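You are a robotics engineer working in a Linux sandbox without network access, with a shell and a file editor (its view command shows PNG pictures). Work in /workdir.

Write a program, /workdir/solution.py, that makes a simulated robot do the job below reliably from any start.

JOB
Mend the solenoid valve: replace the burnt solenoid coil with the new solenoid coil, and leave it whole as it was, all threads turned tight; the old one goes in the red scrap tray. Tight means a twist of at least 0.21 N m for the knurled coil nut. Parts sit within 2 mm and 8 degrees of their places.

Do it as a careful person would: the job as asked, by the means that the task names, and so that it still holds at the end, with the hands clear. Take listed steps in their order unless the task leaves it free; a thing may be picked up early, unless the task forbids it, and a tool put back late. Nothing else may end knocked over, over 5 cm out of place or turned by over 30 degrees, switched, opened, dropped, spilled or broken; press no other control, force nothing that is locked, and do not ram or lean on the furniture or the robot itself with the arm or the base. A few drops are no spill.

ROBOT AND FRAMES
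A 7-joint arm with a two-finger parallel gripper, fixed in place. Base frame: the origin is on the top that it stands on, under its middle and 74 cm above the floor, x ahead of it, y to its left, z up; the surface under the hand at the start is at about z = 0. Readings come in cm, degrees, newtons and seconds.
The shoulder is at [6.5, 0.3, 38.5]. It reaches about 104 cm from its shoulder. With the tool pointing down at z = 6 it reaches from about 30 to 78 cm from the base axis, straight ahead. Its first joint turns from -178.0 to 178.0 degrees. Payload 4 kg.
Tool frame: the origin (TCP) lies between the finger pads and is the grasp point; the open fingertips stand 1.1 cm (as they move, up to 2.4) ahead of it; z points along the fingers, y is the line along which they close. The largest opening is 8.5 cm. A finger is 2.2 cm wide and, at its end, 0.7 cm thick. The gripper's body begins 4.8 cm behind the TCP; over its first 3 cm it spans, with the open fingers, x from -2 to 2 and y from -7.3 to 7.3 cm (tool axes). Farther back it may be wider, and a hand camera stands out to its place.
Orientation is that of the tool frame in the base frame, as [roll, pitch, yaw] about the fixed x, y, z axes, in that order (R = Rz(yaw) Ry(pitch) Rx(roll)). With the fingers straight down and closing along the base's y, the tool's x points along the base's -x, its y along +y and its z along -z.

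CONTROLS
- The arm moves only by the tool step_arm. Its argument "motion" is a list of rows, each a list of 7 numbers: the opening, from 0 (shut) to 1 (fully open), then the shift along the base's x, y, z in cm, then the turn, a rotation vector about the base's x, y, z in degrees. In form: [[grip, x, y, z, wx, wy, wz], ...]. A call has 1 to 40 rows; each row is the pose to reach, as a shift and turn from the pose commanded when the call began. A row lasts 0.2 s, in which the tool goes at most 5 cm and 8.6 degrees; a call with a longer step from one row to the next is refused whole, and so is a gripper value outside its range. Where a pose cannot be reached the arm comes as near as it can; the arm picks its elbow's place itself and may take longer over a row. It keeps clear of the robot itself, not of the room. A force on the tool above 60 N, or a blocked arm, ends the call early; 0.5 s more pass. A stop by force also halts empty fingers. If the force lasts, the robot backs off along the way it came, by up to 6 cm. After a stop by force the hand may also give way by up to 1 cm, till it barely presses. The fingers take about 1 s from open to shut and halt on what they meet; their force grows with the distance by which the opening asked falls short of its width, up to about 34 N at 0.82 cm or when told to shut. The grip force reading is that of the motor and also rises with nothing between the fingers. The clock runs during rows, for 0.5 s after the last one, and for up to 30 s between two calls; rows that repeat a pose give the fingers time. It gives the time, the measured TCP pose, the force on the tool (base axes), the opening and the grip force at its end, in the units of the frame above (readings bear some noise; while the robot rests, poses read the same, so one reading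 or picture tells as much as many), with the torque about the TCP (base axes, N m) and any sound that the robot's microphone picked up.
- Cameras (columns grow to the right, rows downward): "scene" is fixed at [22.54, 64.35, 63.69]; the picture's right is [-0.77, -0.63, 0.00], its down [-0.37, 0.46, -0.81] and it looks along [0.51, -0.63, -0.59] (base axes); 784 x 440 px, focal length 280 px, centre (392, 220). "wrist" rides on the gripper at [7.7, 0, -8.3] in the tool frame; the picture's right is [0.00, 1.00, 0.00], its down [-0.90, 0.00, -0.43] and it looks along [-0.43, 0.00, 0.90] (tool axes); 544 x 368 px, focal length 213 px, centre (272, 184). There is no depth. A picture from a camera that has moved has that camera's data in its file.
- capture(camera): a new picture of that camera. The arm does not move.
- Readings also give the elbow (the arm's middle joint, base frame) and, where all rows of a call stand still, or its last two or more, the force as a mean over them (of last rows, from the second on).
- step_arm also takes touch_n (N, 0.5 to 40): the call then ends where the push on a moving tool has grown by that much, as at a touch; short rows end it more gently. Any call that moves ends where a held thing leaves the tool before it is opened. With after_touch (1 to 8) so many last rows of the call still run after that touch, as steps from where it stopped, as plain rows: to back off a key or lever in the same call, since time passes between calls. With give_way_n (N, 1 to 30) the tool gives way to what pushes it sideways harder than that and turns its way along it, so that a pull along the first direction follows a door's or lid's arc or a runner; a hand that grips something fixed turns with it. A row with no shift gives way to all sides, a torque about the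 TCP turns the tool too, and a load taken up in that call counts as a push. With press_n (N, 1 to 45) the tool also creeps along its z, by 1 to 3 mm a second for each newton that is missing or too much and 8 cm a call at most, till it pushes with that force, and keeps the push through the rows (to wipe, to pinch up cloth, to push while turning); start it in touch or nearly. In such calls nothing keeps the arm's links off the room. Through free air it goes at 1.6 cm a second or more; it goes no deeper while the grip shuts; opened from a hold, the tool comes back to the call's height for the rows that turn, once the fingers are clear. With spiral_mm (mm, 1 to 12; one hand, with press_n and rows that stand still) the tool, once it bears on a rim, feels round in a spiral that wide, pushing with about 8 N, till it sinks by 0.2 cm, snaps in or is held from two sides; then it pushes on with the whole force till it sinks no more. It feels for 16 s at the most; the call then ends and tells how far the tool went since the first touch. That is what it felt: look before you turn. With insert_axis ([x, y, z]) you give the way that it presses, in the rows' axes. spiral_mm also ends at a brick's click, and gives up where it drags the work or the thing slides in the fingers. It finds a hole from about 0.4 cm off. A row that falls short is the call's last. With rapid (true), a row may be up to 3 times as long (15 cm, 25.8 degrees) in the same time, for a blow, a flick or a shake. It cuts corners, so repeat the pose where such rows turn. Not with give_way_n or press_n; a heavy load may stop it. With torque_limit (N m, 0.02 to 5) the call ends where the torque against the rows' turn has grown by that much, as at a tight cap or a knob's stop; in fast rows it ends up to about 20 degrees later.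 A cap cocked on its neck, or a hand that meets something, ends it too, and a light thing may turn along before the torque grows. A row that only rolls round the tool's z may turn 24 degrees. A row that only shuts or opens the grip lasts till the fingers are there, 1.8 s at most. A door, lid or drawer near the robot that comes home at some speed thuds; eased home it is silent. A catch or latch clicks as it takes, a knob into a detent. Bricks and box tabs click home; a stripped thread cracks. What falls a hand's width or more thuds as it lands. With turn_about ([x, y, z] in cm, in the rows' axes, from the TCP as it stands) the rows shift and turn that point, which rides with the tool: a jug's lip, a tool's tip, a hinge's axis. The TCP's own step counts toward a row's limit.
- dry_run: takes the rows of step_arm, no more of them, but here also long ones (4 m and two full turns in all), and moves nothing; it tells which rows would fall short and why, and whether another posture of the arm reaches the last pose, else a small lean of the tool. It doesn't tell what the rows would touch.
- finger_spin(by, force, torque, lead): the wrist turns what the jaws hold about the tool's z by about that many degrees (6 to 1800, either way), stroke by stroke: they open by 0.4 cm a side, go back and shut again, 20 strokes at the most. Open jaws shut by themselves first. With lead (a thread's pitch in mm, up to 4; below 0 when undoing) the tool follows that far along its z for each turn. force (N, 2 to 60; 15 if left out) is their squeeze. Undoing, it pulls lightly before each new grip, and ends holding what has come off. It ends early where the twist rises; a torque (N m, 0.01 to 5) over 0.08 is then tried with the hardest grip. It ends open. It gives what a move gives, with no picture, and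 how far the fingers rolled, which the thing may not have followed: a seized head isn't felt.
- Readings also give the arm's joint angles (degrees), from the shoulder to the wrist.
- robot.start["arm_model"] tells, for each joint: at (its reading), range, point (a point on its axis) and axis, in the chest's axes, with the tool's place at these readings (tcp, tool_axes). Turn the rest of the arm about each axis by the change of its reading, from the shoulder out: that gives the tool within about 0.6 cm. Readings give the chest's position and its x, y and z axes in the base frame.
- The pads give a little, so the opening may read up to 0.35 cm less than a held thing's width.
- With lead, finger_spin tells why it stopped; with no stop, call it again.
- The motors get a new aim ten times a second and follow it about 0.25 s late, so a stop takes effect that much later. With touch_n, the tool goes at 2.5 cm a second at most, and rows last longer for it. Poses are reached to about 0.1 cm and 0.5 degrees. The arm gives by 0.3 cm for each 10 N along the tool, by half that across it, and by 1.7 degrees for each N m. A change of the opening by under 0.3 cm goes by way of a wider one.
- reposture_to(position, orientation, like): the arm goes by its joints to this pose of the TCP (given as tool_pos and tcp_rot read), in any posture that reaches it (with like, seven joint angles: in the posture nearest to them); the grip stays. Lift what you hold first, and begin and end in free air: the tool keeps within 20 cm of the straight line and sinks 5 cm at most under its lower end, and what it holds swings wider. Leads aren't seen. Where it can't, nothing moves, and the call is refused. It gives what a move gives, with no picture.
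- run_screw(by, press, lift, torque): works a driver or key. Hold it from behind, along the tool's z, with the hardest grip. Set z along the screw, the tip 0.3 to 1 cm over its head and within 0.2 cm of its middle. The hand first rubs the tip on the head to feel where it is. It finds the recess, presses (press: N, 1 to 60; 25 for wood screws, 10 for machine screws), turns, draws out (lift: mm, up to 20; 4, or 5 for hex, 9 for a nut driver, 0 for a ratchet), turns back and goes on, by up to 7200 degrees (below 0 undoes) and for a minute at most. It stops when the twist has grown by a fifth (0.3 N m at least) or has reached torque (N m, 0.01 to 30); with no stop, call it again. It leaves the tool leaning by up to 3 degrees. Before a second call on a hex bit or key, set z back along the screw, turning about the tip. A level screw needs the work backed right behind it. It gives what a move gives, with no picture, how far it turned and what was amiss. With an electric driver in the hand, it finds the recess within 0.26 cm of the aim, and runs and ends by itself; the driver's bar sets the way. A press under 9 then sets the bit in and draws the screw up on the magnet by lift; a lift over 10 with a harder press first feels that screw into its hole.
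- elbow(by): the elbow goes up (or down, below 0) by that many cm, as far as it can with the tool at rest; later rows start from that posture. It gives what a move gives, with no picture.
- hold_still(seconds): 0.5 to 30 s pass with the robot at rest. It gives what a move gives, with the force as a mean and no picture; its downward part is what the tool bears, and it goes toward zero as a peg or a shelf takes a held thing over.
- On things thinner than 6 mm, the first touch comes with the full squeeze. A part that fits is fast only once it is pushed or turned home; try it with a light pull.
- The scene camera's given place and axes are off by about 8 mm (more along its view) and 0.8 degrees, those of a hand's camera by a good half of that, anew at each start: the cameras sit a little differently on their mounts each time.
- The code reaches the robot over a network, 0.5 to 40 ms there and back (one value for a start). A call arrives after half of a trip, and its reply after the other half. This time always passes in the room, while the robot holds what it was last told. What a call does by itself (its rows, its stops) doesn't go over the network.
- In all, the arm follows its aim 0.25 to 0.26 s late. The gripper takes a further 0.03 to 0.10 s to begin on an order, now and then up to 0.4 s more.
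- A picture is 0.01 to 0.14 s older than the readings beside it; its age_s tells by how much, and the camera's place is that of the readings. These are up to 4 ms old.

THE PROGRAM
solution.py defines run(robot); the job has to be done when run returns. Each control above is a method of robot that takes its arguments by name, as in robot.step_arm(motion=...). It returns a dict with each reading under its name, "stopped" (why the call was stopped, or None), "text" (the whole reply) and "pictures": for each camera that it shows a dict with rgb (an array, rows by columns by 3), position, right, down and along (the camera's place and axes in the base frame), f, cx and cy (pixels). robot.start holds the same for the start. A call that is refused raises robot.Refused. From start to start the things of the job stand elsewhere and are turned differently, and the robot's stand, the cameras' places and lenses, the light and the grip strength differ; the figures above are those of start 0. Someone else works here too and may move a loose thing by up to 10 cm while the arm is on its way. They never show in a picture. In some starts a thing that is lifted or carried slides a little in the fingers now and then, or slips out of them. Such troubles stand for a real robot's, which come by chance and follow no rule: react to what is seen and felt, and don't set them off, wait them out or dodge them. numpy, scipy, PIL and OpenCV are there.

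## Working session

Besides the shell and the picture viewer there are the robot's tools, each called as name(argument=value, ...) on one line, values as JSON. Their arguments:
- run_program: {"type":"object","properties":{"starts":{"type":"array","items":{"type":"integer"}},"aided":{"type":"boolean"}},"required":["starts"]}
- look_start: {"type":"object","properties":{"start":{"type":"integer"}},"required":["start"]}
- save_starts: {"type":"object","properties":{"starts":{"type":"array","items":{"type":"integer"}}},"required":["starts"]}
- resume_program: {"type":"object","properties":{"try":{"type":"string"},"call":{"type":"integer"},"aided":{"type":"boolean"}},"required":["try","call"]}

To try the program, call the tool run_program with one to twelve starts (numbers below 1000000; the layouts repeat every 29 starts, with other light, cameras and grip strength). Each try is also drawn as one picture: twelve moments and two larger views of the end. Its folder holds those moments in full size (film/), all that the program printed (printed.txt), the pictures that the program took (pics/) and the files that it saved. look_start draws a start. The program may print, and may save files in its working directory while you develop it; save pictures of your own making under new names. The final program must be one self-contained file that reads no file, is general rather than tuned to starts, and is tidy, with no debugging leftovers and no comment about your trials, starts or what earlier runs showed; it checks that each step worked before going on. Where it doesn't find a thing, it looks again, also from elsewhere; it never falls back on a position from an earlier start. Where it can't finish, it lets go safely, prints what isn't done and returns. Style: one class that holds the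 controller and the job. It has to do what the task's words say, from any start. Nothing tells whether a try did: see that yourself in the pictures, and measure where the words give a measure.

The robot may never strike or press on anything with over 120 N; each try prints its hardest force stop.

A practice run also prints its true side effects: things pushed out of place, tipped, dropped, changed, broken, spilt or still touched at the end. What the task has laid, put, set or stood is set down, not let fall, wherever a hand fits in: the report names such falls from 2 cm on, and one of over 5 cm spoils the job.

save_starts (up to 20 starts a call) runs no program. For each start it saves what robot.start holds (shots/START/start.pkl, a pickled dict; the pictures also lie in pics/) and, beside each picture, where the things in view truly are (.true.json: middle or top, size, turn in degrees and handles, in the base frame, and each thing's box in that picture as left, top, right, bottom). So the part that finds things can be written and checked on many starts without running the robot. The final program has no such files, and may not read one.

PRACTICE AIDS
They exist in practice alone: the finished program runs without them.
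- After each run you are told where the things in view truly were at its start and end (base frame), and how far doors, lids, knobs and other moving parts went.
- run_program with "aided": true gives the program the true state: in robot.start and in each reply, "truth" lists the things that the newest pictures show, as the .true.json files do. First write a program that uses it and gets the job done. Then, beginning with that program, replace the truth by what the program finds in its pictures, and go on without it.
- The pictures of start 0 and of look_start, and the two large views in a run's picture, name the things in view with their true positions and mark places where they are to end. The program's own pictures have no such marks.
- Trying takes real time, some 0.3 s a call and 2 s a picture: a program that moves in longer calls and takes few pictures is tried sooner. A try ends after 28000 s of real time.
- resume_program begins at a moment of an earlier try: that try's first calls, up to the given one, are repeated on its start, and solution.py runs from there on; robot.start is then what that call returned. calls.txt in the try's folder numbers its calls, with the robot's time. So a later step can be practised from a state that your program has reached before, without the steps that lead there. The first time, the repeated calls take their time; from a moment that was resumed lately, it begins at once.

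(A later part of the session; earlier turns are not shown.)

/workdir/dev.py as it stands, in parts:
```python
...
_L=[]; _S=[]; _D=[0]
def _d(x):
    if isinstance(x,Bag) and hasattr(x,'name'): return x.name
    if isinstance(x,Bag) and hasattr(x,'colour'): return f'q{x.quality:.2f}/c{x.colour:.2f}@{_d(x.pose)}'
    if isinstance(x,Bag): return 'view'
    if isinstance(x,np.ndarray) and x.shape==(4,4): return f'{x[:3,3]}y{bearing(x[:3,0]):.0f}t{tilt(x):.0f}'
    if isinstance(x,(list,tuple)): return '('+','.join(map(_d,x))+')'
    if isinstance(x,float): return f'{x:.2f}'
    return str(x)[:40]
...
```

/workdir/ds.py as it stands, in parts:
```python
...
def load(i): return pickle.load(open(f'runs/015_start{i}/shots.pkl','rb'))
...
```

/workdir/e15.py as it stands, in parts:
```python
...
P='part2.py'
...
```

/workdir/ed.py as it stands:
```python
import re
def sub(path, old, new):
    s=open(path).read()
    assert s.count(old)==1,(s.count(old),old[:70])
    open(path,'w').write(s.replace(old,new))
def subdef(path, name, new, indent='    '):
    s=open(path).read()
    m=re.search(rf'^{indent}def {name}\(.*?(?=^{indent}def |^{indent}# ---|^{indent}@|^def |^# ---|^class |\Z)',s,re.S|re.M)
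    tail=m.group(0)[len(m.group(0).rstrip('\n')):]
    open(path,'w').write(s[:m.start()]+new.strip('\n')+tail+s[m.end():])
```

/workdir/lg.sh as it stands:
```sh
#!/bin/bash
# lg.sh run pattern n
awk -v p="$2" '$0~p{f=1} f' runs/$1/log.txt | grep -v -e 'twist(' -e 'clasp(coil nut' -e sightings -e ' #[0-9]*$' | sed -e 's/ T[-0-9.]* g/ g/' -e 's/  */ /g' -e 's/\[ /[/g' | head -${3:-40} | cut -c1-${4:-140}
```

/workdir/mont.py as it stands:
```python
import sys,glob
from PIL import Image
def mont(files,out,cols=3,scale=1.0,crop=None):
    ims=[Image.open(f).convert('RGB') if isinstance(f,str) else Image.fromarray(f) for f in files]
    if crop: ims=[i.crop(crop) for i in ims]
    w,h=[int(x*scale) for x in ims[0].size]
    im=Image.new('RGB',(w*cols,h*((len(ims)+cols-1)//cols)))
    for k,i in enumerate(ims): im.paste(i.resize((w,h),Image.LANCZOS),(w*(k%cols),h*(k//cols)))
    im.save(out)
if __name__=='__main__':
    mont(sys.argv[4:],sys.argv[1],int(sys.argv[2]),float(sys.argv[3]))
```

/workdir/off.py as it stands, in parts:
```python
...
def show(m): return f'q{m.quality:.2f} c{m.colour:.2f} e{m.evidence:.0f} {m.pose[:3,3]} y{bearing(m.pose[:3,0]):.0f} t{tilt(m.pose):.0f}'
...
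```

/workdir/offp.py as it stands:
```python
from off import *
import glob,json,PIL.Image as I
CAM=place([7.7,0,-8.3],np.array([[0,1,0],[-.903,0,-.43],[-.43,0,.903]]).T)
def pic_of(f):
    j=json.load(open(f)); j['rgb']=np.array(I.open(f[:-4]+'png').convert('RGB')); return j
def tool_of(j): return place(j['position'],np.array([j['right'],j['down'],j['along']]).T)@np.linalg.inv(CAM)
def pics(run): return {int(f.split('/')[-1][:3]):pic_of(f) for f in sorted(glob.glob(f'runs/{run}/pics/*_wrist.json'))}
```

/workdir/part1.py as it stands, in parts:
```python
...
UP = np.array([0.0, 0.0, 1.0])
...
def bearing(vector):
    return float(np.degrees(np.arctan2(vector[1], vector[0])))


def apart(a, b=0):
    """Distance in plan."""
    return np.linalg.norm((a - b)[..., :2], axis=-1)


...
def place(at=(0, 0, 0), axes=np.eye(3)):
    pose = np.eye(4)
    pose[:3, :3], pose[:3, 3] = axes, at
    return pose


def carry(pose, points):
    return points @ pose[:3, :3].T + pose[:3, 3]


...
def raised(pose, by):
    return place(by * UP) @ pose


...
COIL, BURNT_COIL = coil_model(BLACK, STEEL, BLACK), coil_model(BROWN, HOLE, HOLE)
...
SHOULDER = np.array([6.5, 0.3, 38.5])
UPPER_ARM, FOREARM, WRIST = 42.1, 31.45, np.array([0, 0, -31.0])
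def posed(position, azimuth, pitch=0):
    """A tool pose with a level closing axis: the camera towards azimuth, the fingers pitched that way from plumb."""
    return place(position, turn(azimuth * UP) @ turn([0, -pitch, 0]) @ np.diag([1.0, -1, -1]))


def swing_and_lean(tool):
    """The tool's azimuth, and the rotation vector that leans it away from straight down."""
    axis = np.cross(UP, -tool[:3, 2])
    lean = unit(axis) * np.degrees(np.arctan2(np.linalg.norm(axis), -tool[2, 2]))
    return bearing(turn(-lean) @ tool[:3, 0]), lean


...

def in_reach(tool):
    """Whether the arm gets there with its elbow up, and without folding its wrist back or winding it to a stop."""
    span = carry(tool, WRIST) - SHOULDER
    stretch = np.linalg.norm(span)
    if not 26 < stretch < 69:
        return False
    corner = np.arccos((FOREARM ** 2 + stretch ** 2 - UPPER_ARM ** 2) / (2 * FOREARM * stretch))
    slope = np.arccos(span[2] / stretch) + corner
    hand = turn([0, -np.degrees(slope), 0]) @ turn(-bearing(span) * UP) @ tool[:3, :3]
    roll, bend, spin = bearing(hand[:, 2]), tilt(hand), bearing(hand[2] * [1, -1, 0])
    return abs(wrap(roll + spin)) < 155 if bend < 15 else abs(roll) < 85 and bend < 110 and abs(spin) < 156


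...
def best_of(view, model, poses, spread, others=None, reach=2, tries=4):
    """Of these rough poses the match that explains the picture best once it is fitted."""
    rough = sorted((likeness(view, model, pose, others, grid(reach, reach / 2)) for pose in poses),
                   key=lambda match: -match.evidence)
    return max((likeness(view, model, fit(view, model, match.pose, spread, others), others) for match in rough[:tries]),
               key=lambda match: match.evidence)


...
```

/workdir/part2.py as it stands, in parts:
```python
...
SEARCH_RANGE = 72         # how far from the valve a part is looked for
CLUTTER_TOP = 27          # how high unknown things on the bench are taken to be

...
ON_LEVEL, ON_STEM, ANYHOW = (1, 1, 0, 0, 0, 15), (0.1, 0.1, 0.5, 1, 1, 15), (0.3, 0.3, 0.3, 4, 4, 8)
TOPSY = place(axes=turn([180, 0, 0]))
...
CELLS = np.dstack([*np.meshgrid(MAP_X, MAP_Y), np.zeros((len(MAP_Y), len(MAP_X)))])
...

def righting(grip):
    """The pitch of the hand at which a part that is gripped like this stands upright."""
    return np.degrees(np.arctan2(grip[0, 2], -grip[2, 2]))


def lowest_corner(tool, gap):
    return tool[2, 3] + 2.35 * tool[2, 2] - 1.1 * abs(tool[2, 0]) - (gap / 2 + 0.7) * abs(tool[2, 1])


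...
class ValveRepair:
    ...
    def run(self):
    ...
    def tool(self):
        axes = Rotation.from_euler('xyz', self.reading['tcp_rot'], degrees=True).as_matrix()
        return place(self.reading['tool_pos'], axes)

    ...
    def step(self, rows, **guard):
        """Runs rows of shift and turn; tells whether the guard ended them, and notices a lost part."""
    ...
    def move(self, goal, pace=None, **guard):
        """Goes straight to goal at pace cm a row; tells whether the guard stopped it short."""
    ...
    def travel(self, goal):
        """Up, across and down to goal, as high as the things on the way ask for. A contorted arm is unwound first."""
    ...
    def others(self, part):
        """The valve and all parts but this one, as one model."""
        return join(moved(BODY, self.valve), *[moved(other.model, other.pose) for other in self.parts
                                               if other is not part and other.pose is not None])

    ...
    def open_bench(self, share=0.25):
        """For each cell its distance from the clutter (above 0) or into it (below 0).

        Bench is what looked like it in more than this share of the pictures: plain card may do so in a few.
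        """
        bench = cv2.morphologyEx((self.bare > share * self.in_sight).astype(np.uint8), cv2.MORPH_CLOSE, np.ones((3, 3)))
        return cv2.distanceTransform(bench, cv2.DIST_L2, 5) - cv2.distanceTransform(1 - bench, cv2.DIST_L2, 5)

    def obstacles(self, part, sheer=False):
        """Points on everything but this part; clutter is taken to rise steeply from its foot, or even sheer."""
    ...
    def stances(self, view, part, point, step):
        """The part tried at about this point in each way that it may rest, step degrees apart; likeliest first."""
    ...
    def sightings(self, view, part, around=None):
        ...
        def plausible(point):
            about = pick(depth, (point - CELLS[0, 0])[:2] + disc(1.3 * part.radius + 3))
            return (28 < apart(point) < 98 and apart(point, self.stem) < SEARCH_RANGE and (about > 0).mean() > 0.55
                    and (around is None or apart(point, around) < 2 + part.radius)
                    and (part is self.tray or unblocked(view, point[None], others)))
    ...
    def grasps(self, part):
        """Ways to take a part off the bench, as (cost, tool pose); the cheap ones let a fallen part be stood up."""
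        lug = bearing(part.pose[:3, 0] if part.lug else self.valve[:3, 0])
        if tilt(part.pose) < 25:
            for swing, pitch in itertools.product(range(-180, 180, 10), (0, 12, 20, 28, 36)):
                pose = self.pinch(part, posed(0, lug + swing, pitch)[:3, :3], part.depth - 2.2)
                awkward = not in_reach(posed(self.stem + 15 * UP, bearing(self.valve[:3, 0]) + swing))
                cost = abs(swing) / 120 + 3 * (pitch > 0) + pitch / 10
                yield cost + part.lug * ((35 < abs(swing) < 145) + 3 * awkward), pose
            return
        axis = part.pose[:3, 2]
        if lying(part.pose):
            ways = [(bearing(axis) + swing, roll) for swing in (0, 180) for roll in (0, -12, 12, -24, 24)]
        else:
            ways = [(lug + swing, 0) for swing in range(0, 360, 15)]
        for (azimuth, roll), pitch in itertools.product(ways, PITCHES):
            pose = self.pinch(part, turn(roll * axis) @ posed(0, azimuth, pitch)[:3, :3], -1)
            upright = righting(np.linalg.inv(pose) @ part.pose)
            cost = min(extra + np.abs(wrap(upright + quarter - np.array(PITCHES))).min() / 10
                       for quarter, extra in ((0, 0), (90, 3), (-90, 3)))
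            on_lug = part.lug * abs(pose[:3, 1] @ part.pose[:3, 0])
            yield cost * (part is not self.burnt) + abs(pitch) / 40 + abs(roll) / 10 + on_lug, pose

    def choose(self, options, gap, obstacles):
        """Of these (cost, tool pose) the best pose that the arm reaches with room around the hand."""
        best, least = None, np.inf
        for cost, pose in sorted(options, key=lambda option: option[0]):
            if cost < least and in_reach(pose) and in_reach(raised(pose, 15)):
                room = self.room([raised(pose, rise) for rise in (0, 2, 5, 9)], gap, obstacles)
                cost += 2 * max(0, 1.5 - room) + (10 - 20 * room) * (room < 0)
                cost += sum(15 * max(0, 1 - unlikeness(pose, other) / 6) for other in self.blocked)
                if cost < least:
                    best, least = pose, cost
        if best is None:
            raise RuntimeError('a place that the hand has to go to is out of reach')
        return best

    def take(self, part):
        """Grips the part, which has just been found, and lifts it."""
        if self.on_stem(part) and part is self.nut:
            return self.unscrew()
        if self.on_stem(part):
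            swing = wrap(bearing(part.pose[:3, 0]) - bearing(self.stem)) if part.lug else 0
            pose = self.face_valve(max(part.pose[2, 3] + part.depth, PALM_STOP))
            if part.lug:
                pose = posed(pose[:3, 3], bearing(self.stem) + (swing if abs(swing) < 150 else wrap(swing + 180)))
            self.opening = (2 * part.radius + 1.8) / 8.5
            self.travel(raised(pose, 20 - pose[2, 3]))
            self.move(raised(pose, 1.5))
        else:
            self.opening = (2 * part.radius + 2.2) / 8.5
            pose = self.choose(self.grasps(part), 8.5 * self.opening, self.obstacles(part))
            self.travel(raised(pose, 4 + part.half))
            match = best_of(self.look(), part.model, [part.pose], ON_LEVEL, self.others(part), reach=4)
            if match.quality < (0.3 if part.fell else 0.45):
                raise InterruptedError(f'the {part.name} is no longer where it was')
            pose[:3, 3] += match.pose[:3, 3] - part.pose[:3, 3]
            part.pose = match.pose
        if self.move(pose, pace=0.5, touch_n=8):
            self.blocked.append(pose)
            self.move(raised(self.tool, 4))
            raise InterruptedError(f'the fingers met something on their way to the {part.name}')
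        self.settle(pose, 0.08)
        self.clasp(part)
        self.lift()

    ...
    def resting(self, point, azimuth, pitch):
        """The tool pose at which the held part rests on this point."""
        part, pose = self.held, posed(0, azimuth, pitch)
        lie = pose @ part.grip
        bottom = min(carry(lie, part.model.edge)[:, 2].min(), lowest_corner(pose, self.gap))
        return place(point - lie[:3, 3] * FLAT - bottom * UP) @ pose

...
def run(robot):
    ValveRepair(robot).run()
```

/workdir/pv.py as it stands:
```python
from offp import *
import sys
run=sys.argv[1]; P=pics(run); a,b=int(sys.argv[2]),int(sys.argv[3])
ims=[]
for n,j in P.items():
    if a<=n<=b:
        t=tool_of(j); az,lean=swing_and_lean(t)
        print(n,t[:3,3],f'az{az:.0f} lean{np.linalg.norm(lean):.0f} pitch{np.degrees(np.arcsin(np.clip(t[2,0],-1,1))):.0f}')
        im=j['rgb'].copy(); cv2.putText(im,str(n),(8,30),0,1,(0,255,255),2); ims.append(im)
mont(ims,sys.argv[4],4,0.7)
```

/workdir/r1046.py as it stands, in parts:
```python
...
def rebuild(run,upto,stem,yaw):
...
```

View /workdir/pv1.png

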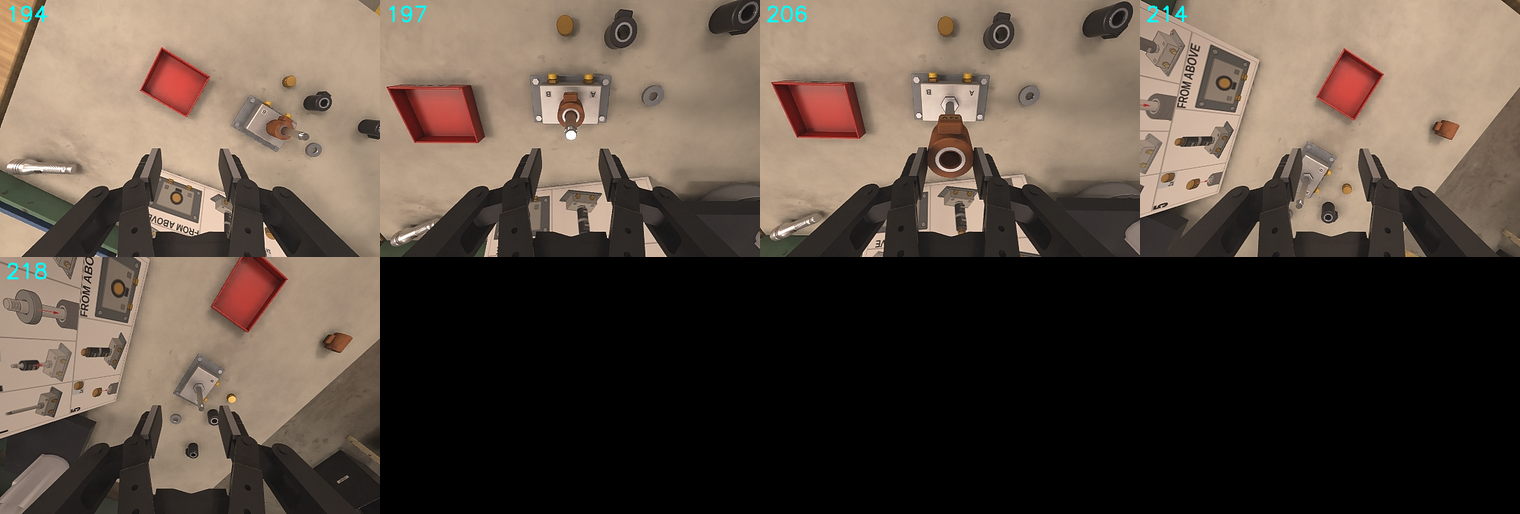

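```bash
cd /workdir; ls runs/052_start1037/pics | grep wrist.png | tr '\n' ' '; python3 pv.py 052_start1037 219 400 pv1.png; cat kin.py | head -60; python3 - <<'E'
import pickle,glob
s=pickle.load(open(sorted(glob.glob('/workdir/shots/*/start.pkl'))[0],'rb'))
for k,v in s['arm_model'].items(): print(k,v)
E
```

```text
000_wrist.png 004_wrist.png 007_wrist.png 010_wrist.png 012_wrist.png 015_wrist.png 017_wrist.png 019_wrist.png 022_wrist.png 025_wrist.png 029_wrist.png 033_wrist.png 035_wrist.png 119_wrist.png 128_wrist.png 131_wrist.png 133_wrist.png 142_wrist.png 150_wrist.png 154_wrist.png 156_wrist.png 165_wrist.png 175_wrist.png 178_wrist.png 194_wrist.png 197_wrist.png 206_wrist.png 214_wrist.png 218_wrist.png 221_wrist.png 225_wrist.png 229_wrist.png 232_wrist.png 235_wrist.png 238_wrist.png 241_wrist.png 243_wrist.png 245_wrist.png 247_wrist.png 251_wrist.png 254_wrist.png 256_wrist.png 221 [32.88 57.28 33.73] az60 lean0 pitch0
225 [26.83 68.83 33.69] az60 lean15 pitch15
229 [19.06 68.73 33.84] az120 lean15 pitch15
232 [13.21 62.46 33.8 ] az120 lean0 pitch0
235 [52.12 63.98 21.78] az90 lean30 pitch30
238 [22.56 58.   33.75] az-150 lean0 pitch-0
241 [29.1  59.87 33.71] az-60 lean0 pitch0
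243 [44.25 55.33 33.98] az30 lean15 pitch15
245 [30.96 73.29 33.67] az60 lean30 pitch30
247 [ 6.94 71.28 33.7 ] az90 lean15 pitch15
251 [50.03 63.37 22.03] az90 lean30 pitch30
254 [54.6  54.58 21.95] az40 lean15 pitch15
256 [41.04 71.19 21.67] az39 lean30 pitch30
import numpy as np, pickle, json
from scipy.spatial.transform import Rotation as Ro
from scipy.optimize import least_squares
np.set_printoptions(precision=1, suppress=True, linewidth=200)
from lib0 import down
np.set_printoptions(precision=1, suppress=True, linewidth=200)
def model(s):
    m=s['arm_model']; c=np.array(s['chest position'])
    def fk(q,pts=False):
        R=np.eye(3); t=np.zeros(3); P=[]
        for k in range(7):
            Rk=Ro.from_rotvec(np.array(m['axis'][k])*np.radians(q[k]-m['at'][k])).as_matrix(); p=np.array(m['point'][k])
            P.append(R@p+t+c)
            t=t+R@(p-Rk@p); R=R@Rk
        if pts: return np.array(P)
        return R@np.array(m['tcp'])+t+c, R@np.array(m['tool_axes']).T
    return fk
def truth(i):
    d={}
    for c in ('scene','wrist'):
        for t in json.load(open(f'shots/{i}/pics/000_{c}.true.json'))['things']:
            n=t['name']
            if n=='solenoid coil' and t['centre'][2]<4: n='new'
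            d[n]=t
    return d
if __name__=='__main__':
    s=pickle.load(open('shots/0/start.pkl','rb')); fk=model(s)
    print(fk([0]*7), fk([0]*7,True)); print(fk([0,30,0,90,0,60,0]))
    print(fk([-3.1, 29.7, 24.9, 86.1, -13.0, 67.1, -149.7]))
    for i in range(40):
        s=pickle.load(open(f'shots/{i}/start.pkl','rb')); d=truth(i)
        n=d['knurled coil nut']; o=np.array(n['centre'][:2]); y=n['yaw']; R=Ro.from_euler('z',y,degrees=True).as_matrix()[:2,:2]
        L=lambda k:(R.T@(np.array(d[k]['centre'][:2])-o),(d[k]['yaw']-y+180)%360-180) if k in d else None
        print(i,np.array(s['joint angles']),s['elbow'],'base',R.T@-o,'new',L('new'),'leaf',L('leaflet'))
at [118.97, -46.03, 79.45, 92.75, 45.35, 95.59, 141.63]
range [[-175.0, 175.0], [-126.0, 126.0], [-175.0, 175.0], [2.0, 145.0], [-175.0, 175.0], [-117.0, 117.0], [-175.0, 175.0]]
point [[6.0, 0.0, -12.83], [6.47, 0.26, 0.0], [14.36, -12.68, 14.61], [21.38, -25.6, 29.66], [37.35, -12.42, 32.17], [45.61, -5.87, 33.21], [45.61, -5.85, 16.46]]
axis [[0.0, 0.0, 1.0], [-0.8749, -0.4844, 0.0], [-0.3486, 0.6297, -0.6942], [-0.4908, 0.5084, 0.7076], [-0.7808, -0.617, -0.0983], [-0.6199, 0.7847, -0.0005], [-0.001, -0.0002, 1.0]]
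slides [False, False, False, False, False, False, False]
tcp [45.63, -5.85, 2.26]
tool_axes [[-1.0, 0.001, -0.001], [0.001, 1.0, 0.0002], [0.001, 0.0002, -1.0]]
```

```bash
cd /workdir; cat off.py | head -40; cat > r1037.py <<'E'
from offp import *
from r1046 import rebuild
job,V=rebuild('052_start1037',260,[33.9,48.1,0],0)
print(job.valve[:3,3])
job.burnt.fell=True
for n in (235,251,254,256):
    v=V[n]; m=job.stances(v,job.burnt,np.array([60,79,2.1]),15)[:10]; m=best_of(v,BURNT_COIL,[x.pose for x in m],ON_LEVEL,job.others(job.burnt),tries=10); print(n,show(m), m.pose[:3,2], bearing(m.pose[:3,2]))
    if n==251: P=m.pose
for pose0 in (P,P@TOPSY):
  job.burnt.pose=pose0
  for cost,pose in sorted(job.grasps(job.burnt),key=lambda o:np.linalg.norm(carry(o[1],WRIST)-SHOULDER))[:8]:
    print(f'{cost:.2f}',pose[:3,3],f'az{swing_and_lean(pose)[0]:.0f} pitch{np.degrees(np.arcsin(pose[2,0])):.0f} roll{np.degrees(np.arcsin(pose[2,1])):.0f}',in_reach(pose),np.linalg.norm(carry(pose,WRIST)-SHOULDER))
E
python3 r1037.py
```

```text
import pickle, numpy as np
exec(open('part1.py').read()+open('part2.py').read())
np.set_printoptions(precision=2, suppress=True, linewidth=200)
from mont import mont
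def shots(run): return pickle.load(open(f'runs/{run}/shots.pkl','rb'))
def view_of(x): return make_view(x['pic'],x['mount'],place(x['p'],x['R']),x['gap'])
def job_at(S,n,bench=True):
    job=ValveRepair(Bag(start=None)); x=S[n]; job.mount=x['mount']; job.valve=x['valve']
    for p in job.parts+[job.tray]:
        p.pose=x['poses'][p.name]
    if bench:
        for y in S[:n+1]:
            v=view_of(y); px=project(v,CELLS); job.bare+=pick(v.bench,px); job.in_sight+=pick(v.free,px)
    job.note_footprint(BODY,job.valve)
    for p in job.parts+[job.tray]:
        if p.pose is not None and p.pose[2,3]<5: job.note_footprint(p.model,p.pose)
    return job,view_of(x)
def show(m): return f'q{m.quality:.2f} c{m.colour:.2f} e{m.evidence:.0f} {m.pose[:3,3]} y{bearing(m.pose[:3,0]):.0f} t{tilt(m.pose):.0f}'
def draw(view, items, size=400, pad=8):
    P = np.vstack([edges_seen(view, m, pose)[1] for m, pose in items])
    c = (P.min(0) + P.max(0)) / 2; h = (P.max(0) - P.min(0)).max() / 2 + pad
    s = size / (2*h)
    M = np.array([[s, 0, -(c[0]-h) * s], [0, s, -(c[1]-h) * s]])
    im = cv2.warpAffine(view.image.clip(0,255).astype(np.uint8), M, (size,size), flags=cv2.INTER_CUBIC)
    for p in P @ M[:, :2].T + M[:, 2]: cv2.circle(im, tuple(np.round(p).astype(int)), 1, (0, 255, 0), -1)
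    return im
[33.97 48.07  0.  ]
235 q0.85 c0.86 e136 [60.43 78.96  2.1 ] y-171 t90 [ 0.16 -0.99  0.  ] -80.58375779910295
251 q0.86 c0.88 e137 [60.4  78.94  2.1 ] y-171 t90 [ 0.16 -0.99  0.  ] -80.79113090110499
254 q0.95 c0.92 e137 [60.44 79.21  2.1 ] y-170 t90 [-0.17  0.99  0.  ] 99.7687366463601
256 q0.96 c0.99 e145 [60.31 79.01  2.1 ] y-170 t90 [ 0.17 -0.98  0.  ] -80.02876933380129
4.52 [60.65 75.25  3.47] az109 pitch40 roll24 False 72.82994122304464
4.70 [60.71 75.18  3.35] az111 pitch46 roll24 False 72.88227602079735
4.35 [60.59 75.35  3.55] az108 pitch34 roll24 False 73.37844221108102
4.90 [60.77 75.14  3.18] az113 pitch52 roll24 False 73.67481111315004
4.15 [60.53 75.51  3.6 ] az-74 pitch-27 roll-24 False 74.71364320895742
4.15 [60.53 75.51  3.6 ] az106 pitch27 roll24 False 74.71364320895742
3.49 [60.85 75.2   2.95] az105 pitch50 roll12 False 75.85428200090281
3.69 [60.89 75.16  2.76] az106 pitch58 roll12 False 76.11318051636083
4.52 [60.65 75.25  3.47] az109 pitch40 roll24 False 72.82994122304464
4.70 [60.71 75.18  3.35] az111 pitch46 roll24 False 72.88227602079735
4.35 [60.59 75.35  3.55] az108 pitch34 roll24 False 73.37844221108102
4.90 [60.77 75.14  3.18] az113 pitch52 roll24 False 73.67481111315004
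4.15 [60.53 75.51  3.6 ] az106 pitch27 roll24 False 74.71364320895742
4.15 [60.53 75.51  3.6 ] az-74 pitch-27 roll-24 False 74.71364320895742
3.49 [60.85 75.2   2.95] az105 pitch50 roll12 False 75.85428200090281
3.69 [60.89 75.16  2.76] az106 pitch58 roll12 False 76.11318051636083
```

```bash
cd /workdir; python3 - <<'E'
from ed import *
sub('part1.py','def in_reach(tool):','def in_reach(tool, longest=69):')
sub('part1.py','if not 26 < stretch < 69:','if not 26 < stretch < longest:')
sub('part2.py',"""CLUTTER_TOP = 27 ""","""FULL_STRETCH = 71.8       # from the shoulder to the wrist, for what is out of easy reach
CLUTTER_TOP = 27 """)
sub('part2.py',"""def righting(grip):""","""def far_off(pose):
    return apart(pose[:3, 3], SHOULDER) > 80


def righting(grip):""")
sub('part2.py',"""            return (28 < apart(point) < 98 and apart(point, self.stem) < SEARCH_RANGE and (about > 0).mean() > 0.55
""","""            return (28 < apart(point) < 102 and apart(point, self.stem) < SEARCH_RANGE and (about > 0).mean() > 0.55
""")
sub('part2.py','''        lug = bearing(part.pose[:3, 0] if part.lug else self.valve[:3, 0])
''','''        for pitch in (45, 52, 60) if far_off(part.pose) else ():
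            pose = posed(part.pose[:3, 3], bearing(part.pose[:3, 3] - SHOULDER), pitch) @ place(-1.2 * UP)
            yield 8 + pitch / 40, raised(pose, max(0, 0.1 - lowest_corner(pose, 2 * part.radius)))
        lug = bearing(part.pose[:3, 0] if part.lug else self.valve[:3, 0])
''')
sub('part2.py','''"""Ways to take a part off the bench, as (cost, tool pose); the cheap ones let a fallen part be stood up."""''',
'''"""Ways to take a part off the bench, as (cost, tool pose); the cheap ones let a fallen part be stood up.

        One that is far off may also be taken round its middle, whichever way it lies.
        """''')
sub('part2.py','''            if cost < least and in_reach(pose) and in_reach(raised(pose, 15)):
                room = self.room([raised(pose, rise) for rise in (0, 2, 5, 9)], gap, obstacles)
                cost += 2 * max(0, 1.5 - room) + (10 - 20 * room) * (room < 0)
''','''            if cost < least and in_reach(pose, FULL_STRETCH) and in_reach(raised(pose, 15), FULL_STRETCH):
                room = self.room([raised(pose, rise) for rise in (0, 2, 5, 9)], gap, obstacles)
                cost += 2 * max(0, 1.5 - room) + (10 - 20 * room) * (room < 0)
                cost += 20 * (not (in_reach(pose) and in_reach(raised(pose, 15))))
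''')
sub('part2.py','''            self.opening = (2 * part.radius + 2.2) / 8.5
''','''            self.opening = (2 * part.radius + (4 if far_off(part.pose) and part.fell else 2.2)) / 8.5
''')
E
cat > fault7.py <<'E'

import random as _rnd
def _main(job):
    rs=_rnd.Random(int(job.robot.start['pictures']['wrist']['rgb'].astype(int).sum())+_SEED)
    todo={rs.choice([job.burnt.name,job.upper.name,job.burnt.name,job.upper.name,job.nut.name,job.spacer.name])}
    lower=job.lower
    def lw(pose):
        p=job.held
        if p.name not in todo: return lower(pose)
        todo.discard(p.name)
        d=job.open_bench(); ob=job.obstacles(p); c=CELLS[::2,::2][d[::2,::2]>6]
        c=c[(apart(c,job.stem)<55)&(ob.query(c+UP)[0]>9)]
        c=c[apart(c,SHOULDER)<92]; c=c[apart(c,SHOULDER)>apart(c,SHOULDER).max()-3]
        opts=[(rs.random()-abs(s)/30,raised(job.resting(x,bearing(x-SHOULDER)+s,58),2.5)) for x in c[::max(1,len(c)//30)] for s in (0,-15,15,-30,30,-45,45)]
        pose=job.choose(opts,job.gap+3,ob)
        job.travel(raised(pose,4)); job.move(pose)
        job.reading=job.robot.step_arm(motion=[[1.]+[0.]*6]*3)
        job.reading=job.robot.step_arm(motion=[[1.,0,0,k,0,0,0] for k in (2,4,6,8,8)])
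        _L.append(f"{job.reading['time']:6.1f} DROP {p.name} {_d(job.tool)} far {apart(job.tool[:3,3],SHOULDER):.0f}")
        job.step(np.zeros((2,6)))
    job.lower=lw
    job.run()
E
python3 r1037.py | tail -16 | head -4; (cat part1.py part2.py dev.py; echo '_SEED=1'; cat fault7.py) > solution.py; python3 -c "import ast;ast.parse(open('solution.py').read())"
```

```text
9.50 [59.81 78.08  2.7 ] az56 pitch60 roll0 False 70.4417545127797
9.30 [59.87 78.16  2.84] az56 pitch52 roll0 False 71.90208830293497
4.52 [60.65 75.25  3.47] az109 pitch40 roll24 False 72.82994122304464
4.70 [60.71 75.18  3.35] az111 pitch46 roll24 False 72.88227602079735
```

run_program(starts=[172,173,174,175,176,177,178,179,180,181,182,183], aided=true)

```text
start 172: the program ran to its end; ended at 827 s after 404 calls; force stops 0; side effects: none; picture: runs/054_start172/film.png
truly, at the start (base frame, cm): solenoid coil middle [65.6, 35.2, 2.2], turned -36.0 degrees; solenoid coil middle [54.8, 18.7, 12.8], turned -135.0 degrees; knurled coil nut middle [55.2, 18.4, 15.8], turned -135.0 degrees; burnt solenoid coil middle [54.8, 18.7, 7.7], turned -135.0 degrees; red scrap tray top [38.2, -2.8, 0.4], turned -135.0 degrees
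truly, at the end (base frame, cm): solenoid coil middle [54.9, 18.7, 7.7], turned -135.0 degrees; solenoid coil middle [54.9, 18.7, 12.8], turned -135.0 degrees; knurled coil nut middle [55.2, 18.4, 15.8], turned -50.0 degrees; burnt solenoid coil middle [38.8, -2.9, 2.6], turned 86.0 degrees; red scrap tray top [38.2, -2.8, 0.4], turned -135.0 degrees; leaflet middle [81.3, 2.1, 13.3], turned -153.0 degrees; scrap tray middle [38.2, -2.8, 1.5], turned -135.0 degrees
real 701 troubles ['sound coil slipped out ']

start 173: the program ran to its end; ended at 700 s after 353 calls; force stops 0; side effects: none; picture: runs/054_start173/film.png
truly, at the start (base frame, cm): solenoid coil middle [56.9, 19.3, 2.2], turned 5.0 degrees; coil spacer middle [43.8, 24.1, 10.3], turned 45.0 degrees; solenoid coil middle [44.2, 23.7, 12.8], turned 45.0 degrees; knurled coil nut middle [43.8, 24.1, 15.8], turned 45.0 degrees; burnt solenoid coil middle [44.2, 23.7, 7.7], turned 45.0 degrees; red scrap tray top [60.8, 45.3, 0.4], turned 45.0 degrees
truly, at the end (base frame, cm): solenoid coil middle [44.2, 23.7, 7.7], turned 45.0 degrees; solenoid coil middle [44.2, 23.7, 12.8], turned 45.0 degrees; knurled coil nut middle [43.8, 24.1, 15.8], turned 135.0 degrees; burnt solenoid coil middle [60.1, 45.1, 2.6], turned 159.0 degrees; red scrap tray top [60.8, 45.3, 0.4], turned 45.0 degrees; leaflet middle [19.7, 41.9, 13.3], turned 39.0 degrees; scrap tray middle [60.8, 45.3, 1.5], turned 45.0 degrees
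real 581 troubles ['burnt coil slipped out ', 'burnt coil slipped out ']

start 174: the program ran to its end; ended at 718 s after 348 calls; force stops 0; side effects: none; picture: runs/054_start174/film.png
truly, at the start (base frame, cm): solenoid coil middle [53.4, -3.5, 2.2], turned 136.0 degrees; coil spacer middle [52.3, -15.6, 10.3], turned -45.0 degrees; solenoid coil middle [52.0, -15.9, 12.8], turned -45.0 degrees; knurled coil nut middle [52.3, -15.6, 15.8], turned -45.0 degrees; burnt solenoid coil middle [52.0, -15.9, 7.7], turned -45.0 degrees; red scrap tray top [73.5, -32.5, 0.4], turned -45.0 degrees
truly, at the end (base frame, cm): solenoid coil middle [52.0, -15.8, 7.7], turned -47.0 degrees; coil spacer middle [52.3, -15.5, 10.2], turned -45.0 degrees; solenoid coil middle [52.0, -15.9, 12.8], turned -45.0 degrees; knurled coil nut middle [52.3, -15.6, 15.8], turned 43.0 degrees; burnt solenoid coil middle [73.4, -32.5, 2.6], turned 65.0 degrees; red scrap tray top [73.5, -32.5, 0.4], turned -45.0 degrees; leaflet middle [70.3, 6.7, 13.3], turned -53.0 degrees; scrap tray middle [73.5, -32.5, 1.5], turned -45.0 degrees
real 566 troubles ['sound coil slipped out ']

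start 175: the program ran to its end; ended at 717 s after 354 calls; force stops 0; side effects: none; picture: runs/054_start175/film.png
truly, at the start (base frame, cm): solenoid coil middle [42.0, 13.1, 2.2], turned -67.0 degrees; coil spacer middle [43.8, 31.1, 10.3], turned 45.0 degrees; solenoid coil middle [44.2, 30.8, 12.8], turned 45.0 degrees; knurled coil nut middle [43.8, 31.1, 15.8], turned 45.0 degrees; burnt solenoid coil middle [44.2, 30.8, 7.7], turned 45.0 degrees; red scrap tray top [60.8, 52.3, 0.4], turned 45.0 degrees; leaflet middle [19.5, 40.9, 13.3], turned 35.0 degrees
truly, at the end (base frame, cm): solenoid coil middle [44.2, 30.8, 7.7], turned 46.0 degrees; coil spacer middle [43.8, 31.2, 10.2], turned 45.0 degrees; solenoid coil middle [44.2, 30.7, 12.8], turned 45.0 degrees; knurled coil nut middle [43.8, 31.1, 15.8], turned 132.0 degrees; burnt solenoid coil middle [60.8, 52.3, 2.6], turned 131.0 degrees; red scrap tray top [60.8, 52.3, 0.4], turned 45.0 degrees; leaflet middle [19.5, 40.9, 13.3], turned 35.0 degrees; scrap tray middle [60.8, 52.3, 1.5], turned 45.0 degrees
real 599 troubles ['sound coil slipped out ']

start 176: the program ran to its end; ended at 725 s after 352 calls; force stops 0; side effects: none; picture: runs/054_start176/film.png
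truly, at the start (base frame, cm): solenoid coil middle [32.2, 49.7, 2.2], turned 20.0 degrees; coil spacer middle [19.0, 53.0, 10.3], turned 90.0 degrees; solenoid coil middle [19.5, 53.0, 12.8], turned 90.0 degrees; knurled coil nut middle [19.0, 53.0, 15.8], turned 90.0 degrees; burnt solenoid coil middle [19.5, 53.0, 7.7], turned 90.0 degrees; red scrap tray top [16.0, 80.0, 0.4], turned 90.0 degrees
truly, at the end (base frame, cm): solenoid coil middle [19.5, 53.0, 7.7], turned 90.0 degrees; coil spacer middle [19.1, 53.0, 10.2], turned 90.0 degrees; solenoid coil middle [19.5, 53.0, 12.8], turned 90.0 degrees; knurled coil nut middle [19.0, 53.0, 15.8], turned -180.0 degrees; burnt solenoid coil middle [16.0, 80.2, 2.6], turned 169.0 degrees; red scrap tray top [16.0, 79.9, 0.4], turned 90.0 degrees; scrap tray middle [16.0, 79.9, 1.5], turned 90.0 degrees; leaflet middle [-15.6, 46.0, 13.3], turned 88.0 degrees
real 642 troubles ['sound coil slipped out ']

start 177: the program ran to its end; ended at 1462 s after 774 calls; force stops 0; side effects: none; picture: runs/054_start177/film.png
truly, at the start (base frame, cm): solenoid coil middle [33.5, 37.8, 2.2], turned 99.0 degrees; coil spacer middle [19.0, 53.0, 10.3], turned 90.0 degrees; solenoid coil middle [19.5, 53.0, 12.8], turned 90.0 degrees; knurled coil nut middle [19.0, 53.0, 15.8], turned 90.0 degrees; burnt solenoid coil middle [19.5, 53.0, 7.7], turned 90.0 degrees; red scrap tray top [16.0, 80.0, 0.4], turned 90.0 degrees; leaflet middle [-1.9, 48.0, 13.3], turned 85.0 degrees
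truly, at the end (base frame, cm): solenoid coil middle [19.5, 53.0, 7.7], turned 90.0 degrees; solenoid coil middle [19.4, 53.0, 12.9], turned 90.0 degrees; knurled coil nut middle [19.6, 106.0, 1.5], turned 179.0 degrees; burnt solenoid coil middle [16.1, 79.7, 2.6], turned 169.0 degrees; red scrap tray top [16.0, 80.0, 0.4], turned 90.0 degrees; leaflet middle [-21.1, 70.2, 13.3], turned 89.0 degrees; leaflet middle [-55.1, 53.0, 13.3], turned -90.0 degrees
Stopped: the hand met something on its way down. Not done: screw the nut tight; check the tray; check the valve.
real 1073 troubles ['coil nut slipped out of', 'spacer slipped out of t', 'coil nut is no longer w', 'coil nut is no longer w', 'coil nut is no longer w', 'coil nut is no longer w', 'hand met something on i', 'coil nut is no longer w']

start 178: the program ran to its end; ended at 778 s after 391 calls; force stops 0; side effects: none; picture: runs/054_start178/film.png
truly, at the start (base frame, cm): solenoid coil middle [43.3, -1.5, 2.2], turned 29.0 degrees; coil spacer middle [52.3, -15.6, 10.3], turned -45.0 degrees; solenoid coil middle [52.0, -15.9, 12.8], turned -45.0 degrees; knurled coil nut middle [52.3, -15.6, 15.8], turned -45.0 degrees; burnt solenoid coil middle [52.0, -15.9, 7.7], turned -45.0 degrees; red scrap tray top [73.5, -32.5, 0.4], turned -45.0 degrees; leaflet middle [68.5, 4.3, 13.3], turned -52.0 degrees
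truly, at the end (base frame, cm): solenoid coil middle [52.0, -15.9, 7.7], turned -45.0 degrees; solenoid coil middle [51.9, -15.9, 12.8], turned -45.0 degrees; knurled coil nut middle [52.3, -15.6, 15.8], turned 36.0 degrees; burnt solenoid coil middle [73.7, -32.5, 2.6], turned 66.0 degrees; red scrap tray top [73.5, -32.5, 0.4], turned -45.0 degrees; leaflet middle [68.5, 4.3, 13.3], turned -52.0 degrees; scrap tray middle [73.5, -32.5, 1.5], turned -45.0 degrees
real 655 troubles ['sound coil slipped out ', 'fingers missed the new ']

start 179: the program ran to its end; ended at 718 s after 346 calls; force stops 0; side effects: none; picture: runs/054_start179/film.png
truly, at the start (base frame, cm): solenoid coil middle [55.3, 17.7, 2.2], turned 156.0 degrees; coil spacer middle [48.0, 26.0, 10.3], turned 0.0 degrees; solenoid coil middle [48.0, 25.5, 12.8], turned 0.0 degrees; knurled coil nut middle [48.0, 26.0, 15.8], turned 0.0 degrees; burnt solenoid coil middle [48.0, 25.5, 7.7], turned 0.0 degrees; red scrap tray top [75.0, 29.0, 0.4], turned 0.0 degrees
truly, at the end (base frame, cm): solenoid coil middle [48.0, 25.5, 7.7], turned -3.0 degrees; coil spacer middle [48.0, 26.0, 10.2], turned 0.0 degrees; solenoid coil middle [48.0, 25.5, 12.8], turned 0.0 degrees; knurled coil nut middle [48.0, 26.0, 15.8], turned 81.0 degrees; burnt solenoid coil middle [75.2, 29.0, 2.6], turned 111.0 degrees; red scrap tray top [75.0, 29.0, 0.4], turned 0.0 degrees; scrap tray middle [75.0, 29.0, 1.5], turned 0.0 degrees; leaflet middle [51.7, 59.7, 13.3], turned -16.0 degrees
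real 593 troubles ['sound coil slipped out ', 'coil nut slipped out of']

start 180: the program ran to its end; ended at 615 s after 320 calls; force stops 0; side effects: wm burnt on the floor; picture: runs/054_start180/film.png
truly, at the start (base frame, cm): solenoid coil middle [42.3, -2.6, 2.2], turned -14.0 degrees; coil spacer middle [52.3, -15.6, 10.3], turned -45.0 degrees; solenoid coil middle [52.0, -15.9, 12.8], turned -45.0 degrees; knurled coil nut middle [52.3, -15.6, 15.8], turned -45.0 degrees; burnt solenoid coil middle [52.0, -15.9, 7.7], turned -45.0 degrees; red scrap tray top [73.5, -32.5, 0.4], turned -45.0 degrees; leaflet middle [62.0, 4.9, 13.3], turned -56.0 degrees; scrap tray middle [73.5, -32.5, 1.5], turned -45.0 degrees
truly, at the end (base frame, cm): solenoid coil middle [42.3, -2.6, 2.2], turned -14.0 degrees; coil spacer middle [53.2, -32.1, 0.5], turned -41.0 degrees; solenoid coil middle [92.2, -21.7, 1.9], turned -106.0 degrees; knurled coil nut middle [43.9, -26.1, 0.9], turned 122.0 degrees; red scrap tray top [73.5, -32.5, 0.4], turned -45.0 degrees
Stopped: the burnt coil is not to be found. Not done: scrap the burnt coil; fit the new coil; fit the spacer; fit the sound coil; screw the nut tight; check the tray; check the valve.
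real 496 troubles ['sound coil slipped out ', 'burnt coil slipped out ', 'burnt coil is not to be']

start 181: the program ran to its end; ended at 704 s after 359 calls; force stops 0; side effects: none; picture: runs/054_start181/film.png
truly, at the start (base frame, cm): solenoid coil middle [37.9, 30.0, 2.2], turned 99.0 degrees; coil spacer middle [34.0, 48.0, 10.3], turned 90.0 degrees; solenoid coil middle [34.5, 48.0, 12.8], turned 90.0 degrees; knurled coil nut middle [34.0, 48.0, 15.8], turned 90.0 degrees; burnt solenoid coil middle [34.5, 48.0, 7.7], turned 90.0 degrees; red scrap tray top [31.0, 75.0, 0.4], turned 90.0 degrees; leaflet middle [12.7, 49.0, 13.3], turned 93.0 degrees
truly, at the end (base frame, cm): solenoid coil middle [34.4, 48.0, 7.7], turned 91.0 degrees; coil spacer middle [34.0, 48.0, 10.2], turned 90.0 degrees; solenoid coil middle [34.5, 48.0, 12.8], turned 89.0 degrees; knurled coil nut middle [34.0, 48.0, 15.8], turned 165.0 degrees; burnt solenoid coil middle [30.9, 73.8, 2.6], turned 136.0 degrees; red scrap tray top [31.0, 75.0, 0.4], turned 90.0 degrees; leaflet middle [12.7, 49.0, 13.3], turned 93.0 degrees; scrap tray middle [31.0, 75.0, 1.5], turned 90.0 degrees
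real 589 troubles ['burnt coil slipped out ']

start 182: the program ran to its end; ended at 722 s after 370 calls; force stops 0; side effects: none; picture: runs/054_start182/film.png
truly, at the start (base frame, cm): solenoid coil middle [27.8, 41.9, 2.2], turned 100.0 degrees; solenoid coil middle [19.5, 53.0, 12.8], turned 90.0 degrees; knurled coil nut middle [19.0, 53.0, 15.8], turned 90.0 degrees; red scrap tray top [16.0, 80.0, 0.4], turned 90.0 degrees
truly, at the end (base frame, cm): solenoid coil middle [19.5, 53.0, 7.7], turned 90.0 degrees; solenoid coil middle [19.5, 53.0, 12.8], turned 90.0 degrees; knurled coil nut middle [19.0, 53.0, 15.8], turned 173.0 degrees; burnt solenoid coil middle [15.3, 78.7, 2.6], turned -166.0 degrees; red scrap tray top [16.0, 80.0, 0.4], turned 90.0 degrees; scrap tray middle [16.0, 80.0, 1.5], turned 90.0 degrees; leaflet middle [-15.7, 45.5, 13.3], turned 79.0 degrees
real 615 troubles ['spacer slipped out of t', 'burnt coil slipped out ']

start 183: the program ran to its end; ended at 793 s after 391 calls; force stops 0; side effects: none; picture: runs/054_start183/film.png
truly, at the start (base frame, cm): solenoid coil middle [16.9, 70.4, 2.2], turned 99.0 degrees; solenoid coil middle [25.5, 52.0, 12.8], turned -90.0 degrees; knurled coil nut middle [26.0, 52.0, 15.8], turned -90.0 degrees; burnt solenoid coil middle [25.5, 52.0, 7.7], turned -90.0 degrees; red scrap tray top [29.0, 25.0, 0.4], turned -90.0 degrees; scrap tray middle [29.0, 25.0, 1.5], turned -90.0 degrees
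truly, at the end (base frame, cm): solenoid coil middle [25.5, 52.0, 7.7], turned -94.0 degrees; solenoid coil middle [25.5, 52.0, 12.8], turned -90.0 degrees; knurled coil nut middle [26.0, 52.0, 15.8], turned -6.0 degrees; burnt solenoid coil middle [29.6, 25.4, 2.6], turned 131.0 degrees; red scrap tray top [29.0, 25.0, 0.4], turned -90.0 degrees; leaflet middle [56.3, 61.5, 13.3], turned -85.0 degrees; scrap tray middle [29.0, 25.0, 1.5], turned -90.0 degrees
real 666 troubles ['sound coil slipped out ', 'sound coil slipped out ', 'sound coil slipped out ']
```

```bash
cd /workdir; cp final_v8.py solution.py; for s in $(seq 172 183); do echo "== $s"; ./lg.sh 054_start$s DROP 400 150 | grep -E 'DROP|take\(|lower\(' | head -4; done; ./lg.sh 054_start177 DROP 400 150 | grep -E 'DROP|find\(|take\(|!!|choose' | tail -50
```

```text
== 172
 236.1 DROP sound coil [90.67 33.56 14.25]y21t122 far 91
 269.7 take(spacer) -> [55.1 18.33 17.81]y134t0
 282.8 lower([38.04 24.96 2.35]y135t180) -> [37.96 24.94 8.42]y135t180 F[0.5, -0.5, 0.4] g5.87 0.1 q[27, 46, -15, 115, 29, 23, 70]
 306.0 take(burnt coil) -> [55.11 18.4 19.59]y135t0
== 173
 325.5 DROP burnt coil [82.56 45.31 15.38]y62t122 far 88
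 343.6 take(burnt coil) -> [84.73 48.86 7.15]y72t0
 371.8 lower([60.63 45.01 4.71]y37t174) -> [60.62 44.96 10.94]y37t174 F[0.4, -0.2, 0.6] g5.79 0.0 q[45, 68, 16, 48, -17, 60, 5]
 395.2 take(new coil) -> [56.74 19.86 7.09]y-86t0
== 174
 228.0 DROP sound coil [71.05 -63.04 14.3 ]y-45t122 far 90
 260.4 take(spacer) -> [52.29 -15.53 17.87]y-137t0
 273.6 lower([52.97 -32.03 2.35]y-135t180) -> [53.03 -32. 8.29]y-135t180 F[-0.2, 0.8, -0.1] g6.0 0.0 q[-22, 58, 23, 80, -27, 48, -82]
 297.9 take(burnt coil) -> [52.25 -15.49 19.46]y-135t0
== 175
 233.6 DROP sound coil [59.25 72.88 14.34]y54t122 far 90
 265.6 take(spacer) -> [43.94 31.02 17.81]y-42t0
 278.6 lower([61.96 24.95 2.35]y-45t180) -> [62.08 24.89 8.38]y-45t180 F[-0.5, -0.7, 0.2] g5.94 0.0 q[39, 64, 32, 68, -34, 57, -48]
 301.9 take(burnt coil) -> [43.94 31.09 19.56]y-45t0
== 176
 236.8 DROP sound coil [31.9 86.75 14.31]y74t122 far 90
 272.9 take(spacer) -> [19.18 53.01 17.82]y15t0
 285.1 lower([34.97 39.93 2.37]y-0t180) -> [34.94 40.19 8.29]y0t180 F[0.4, -0.8, 0.4] g5.94 0.1 q[68, 52, 22, 97, -30, 37, -29]
 309.2 take(burnt coil) -> [18.97 53.09 19.55]y-0t0
== 177
== 178
 232.7 DROP sound coil [84.79 -43.23 14.12]y-29t122 far 90
 264.1 take(spacer) -> [52.25 -15.64 17.83]y-128t0
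 277.5 lower([52.96 -32. 2.36]y-135t180) -> [53.05 -31.97 8.51]y-135t180 F[-0.4, -0.5, 0.4] g5.89 0.2 q[-18, 59, 30, 80, -35, 50, -76]
 302.0 take(burnt coil) -> [52.28 -15.62 19.55]y-135t1
== 179
 221.3 DROP sound coil [84.7 45.34 14.28]y30t122 far 90
 254.9 take(spacer) -> [48.17 26. 17.78]y-74t0
 267.1 lower([34.94 37.02 2.44]y-90t180) -> [34.98 37.07 8.46]y-90t180 F[-0.1, -1.0, 0.8] g5.94 0.0 q[70, 50, 28, 103, -38, 36, -109]
 291.3 take(burnt coil) -> [48.16 26.02 19.63]y-90t0
== 180
 241.2 DROP sound coil [92.67 -27.59 14.31]y-17t121 far 91
 290.0 take(spacer) -> [52.32 -15.46 17.92]y-135t0
 302.1 lower([53.04 -32. 2.43]y-135t180) -> [53.24 -32.06 8.57]y-135t180 F[-0.3, 0.1, -0.6] g5.83 0.0 q[-18, 59, 30, 80, -34, 50, -77]
 327.0 take(burnt coil) -> [52.37 -15.55 19.42]y-135t0
== 181
 303.0 DROP burnt coil [51.19 76.41 15.49]y29t122 far 88
 322.0 take(burnt coil) -> [56.6 79.18 7.16]y35t0
 348.0 lower([30.83 74.49 4.72]y68t156) -> [31. 74.58 10.44]y68t156 F[0.6, -0.8, -0.5] g5.91 0.0 q[67, 68, -14, 52, 23, 37, -17]
 372.7 take(new coil) -> [37.26 30.03 7.11]y9t0
== 182
 304.4 DROP burnt coil [38.48 82.75 15.52]y100t122 far 88
 322.4 take(burnt coil) -> [37.59 87.97 7.22]y109t0
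 351.1 lower([15.83 79.17 4.7 ]y79t156) -> [15.93 79.09 10.61]y79t156 F[-0.1, -0.1, 0.3] g5.88 0.1 q[88, 69, 13, 49, -15, 38, 3]
 375.7 take(new coil) -> [27.29 41.84 7.14]y10t0
== 183
 234.2 DROP sound coil [0.11 90.61 14.27]y94t122 far 91
 270.1 take(spacer) -> [25.97 52.03 17.91]y174t0
 282.4 lower([11.04 61.05 2.39]y180t180) -> [10.91 61.06 8.58]y-180t180 F[0.1, -0.1, -0.2] g5.95 0.1 q[78, 62, -15, 68, 17, 53, 85]
 306.1 take(burnt coil) -> [25.88 51.9 19.51]y-180t0
```

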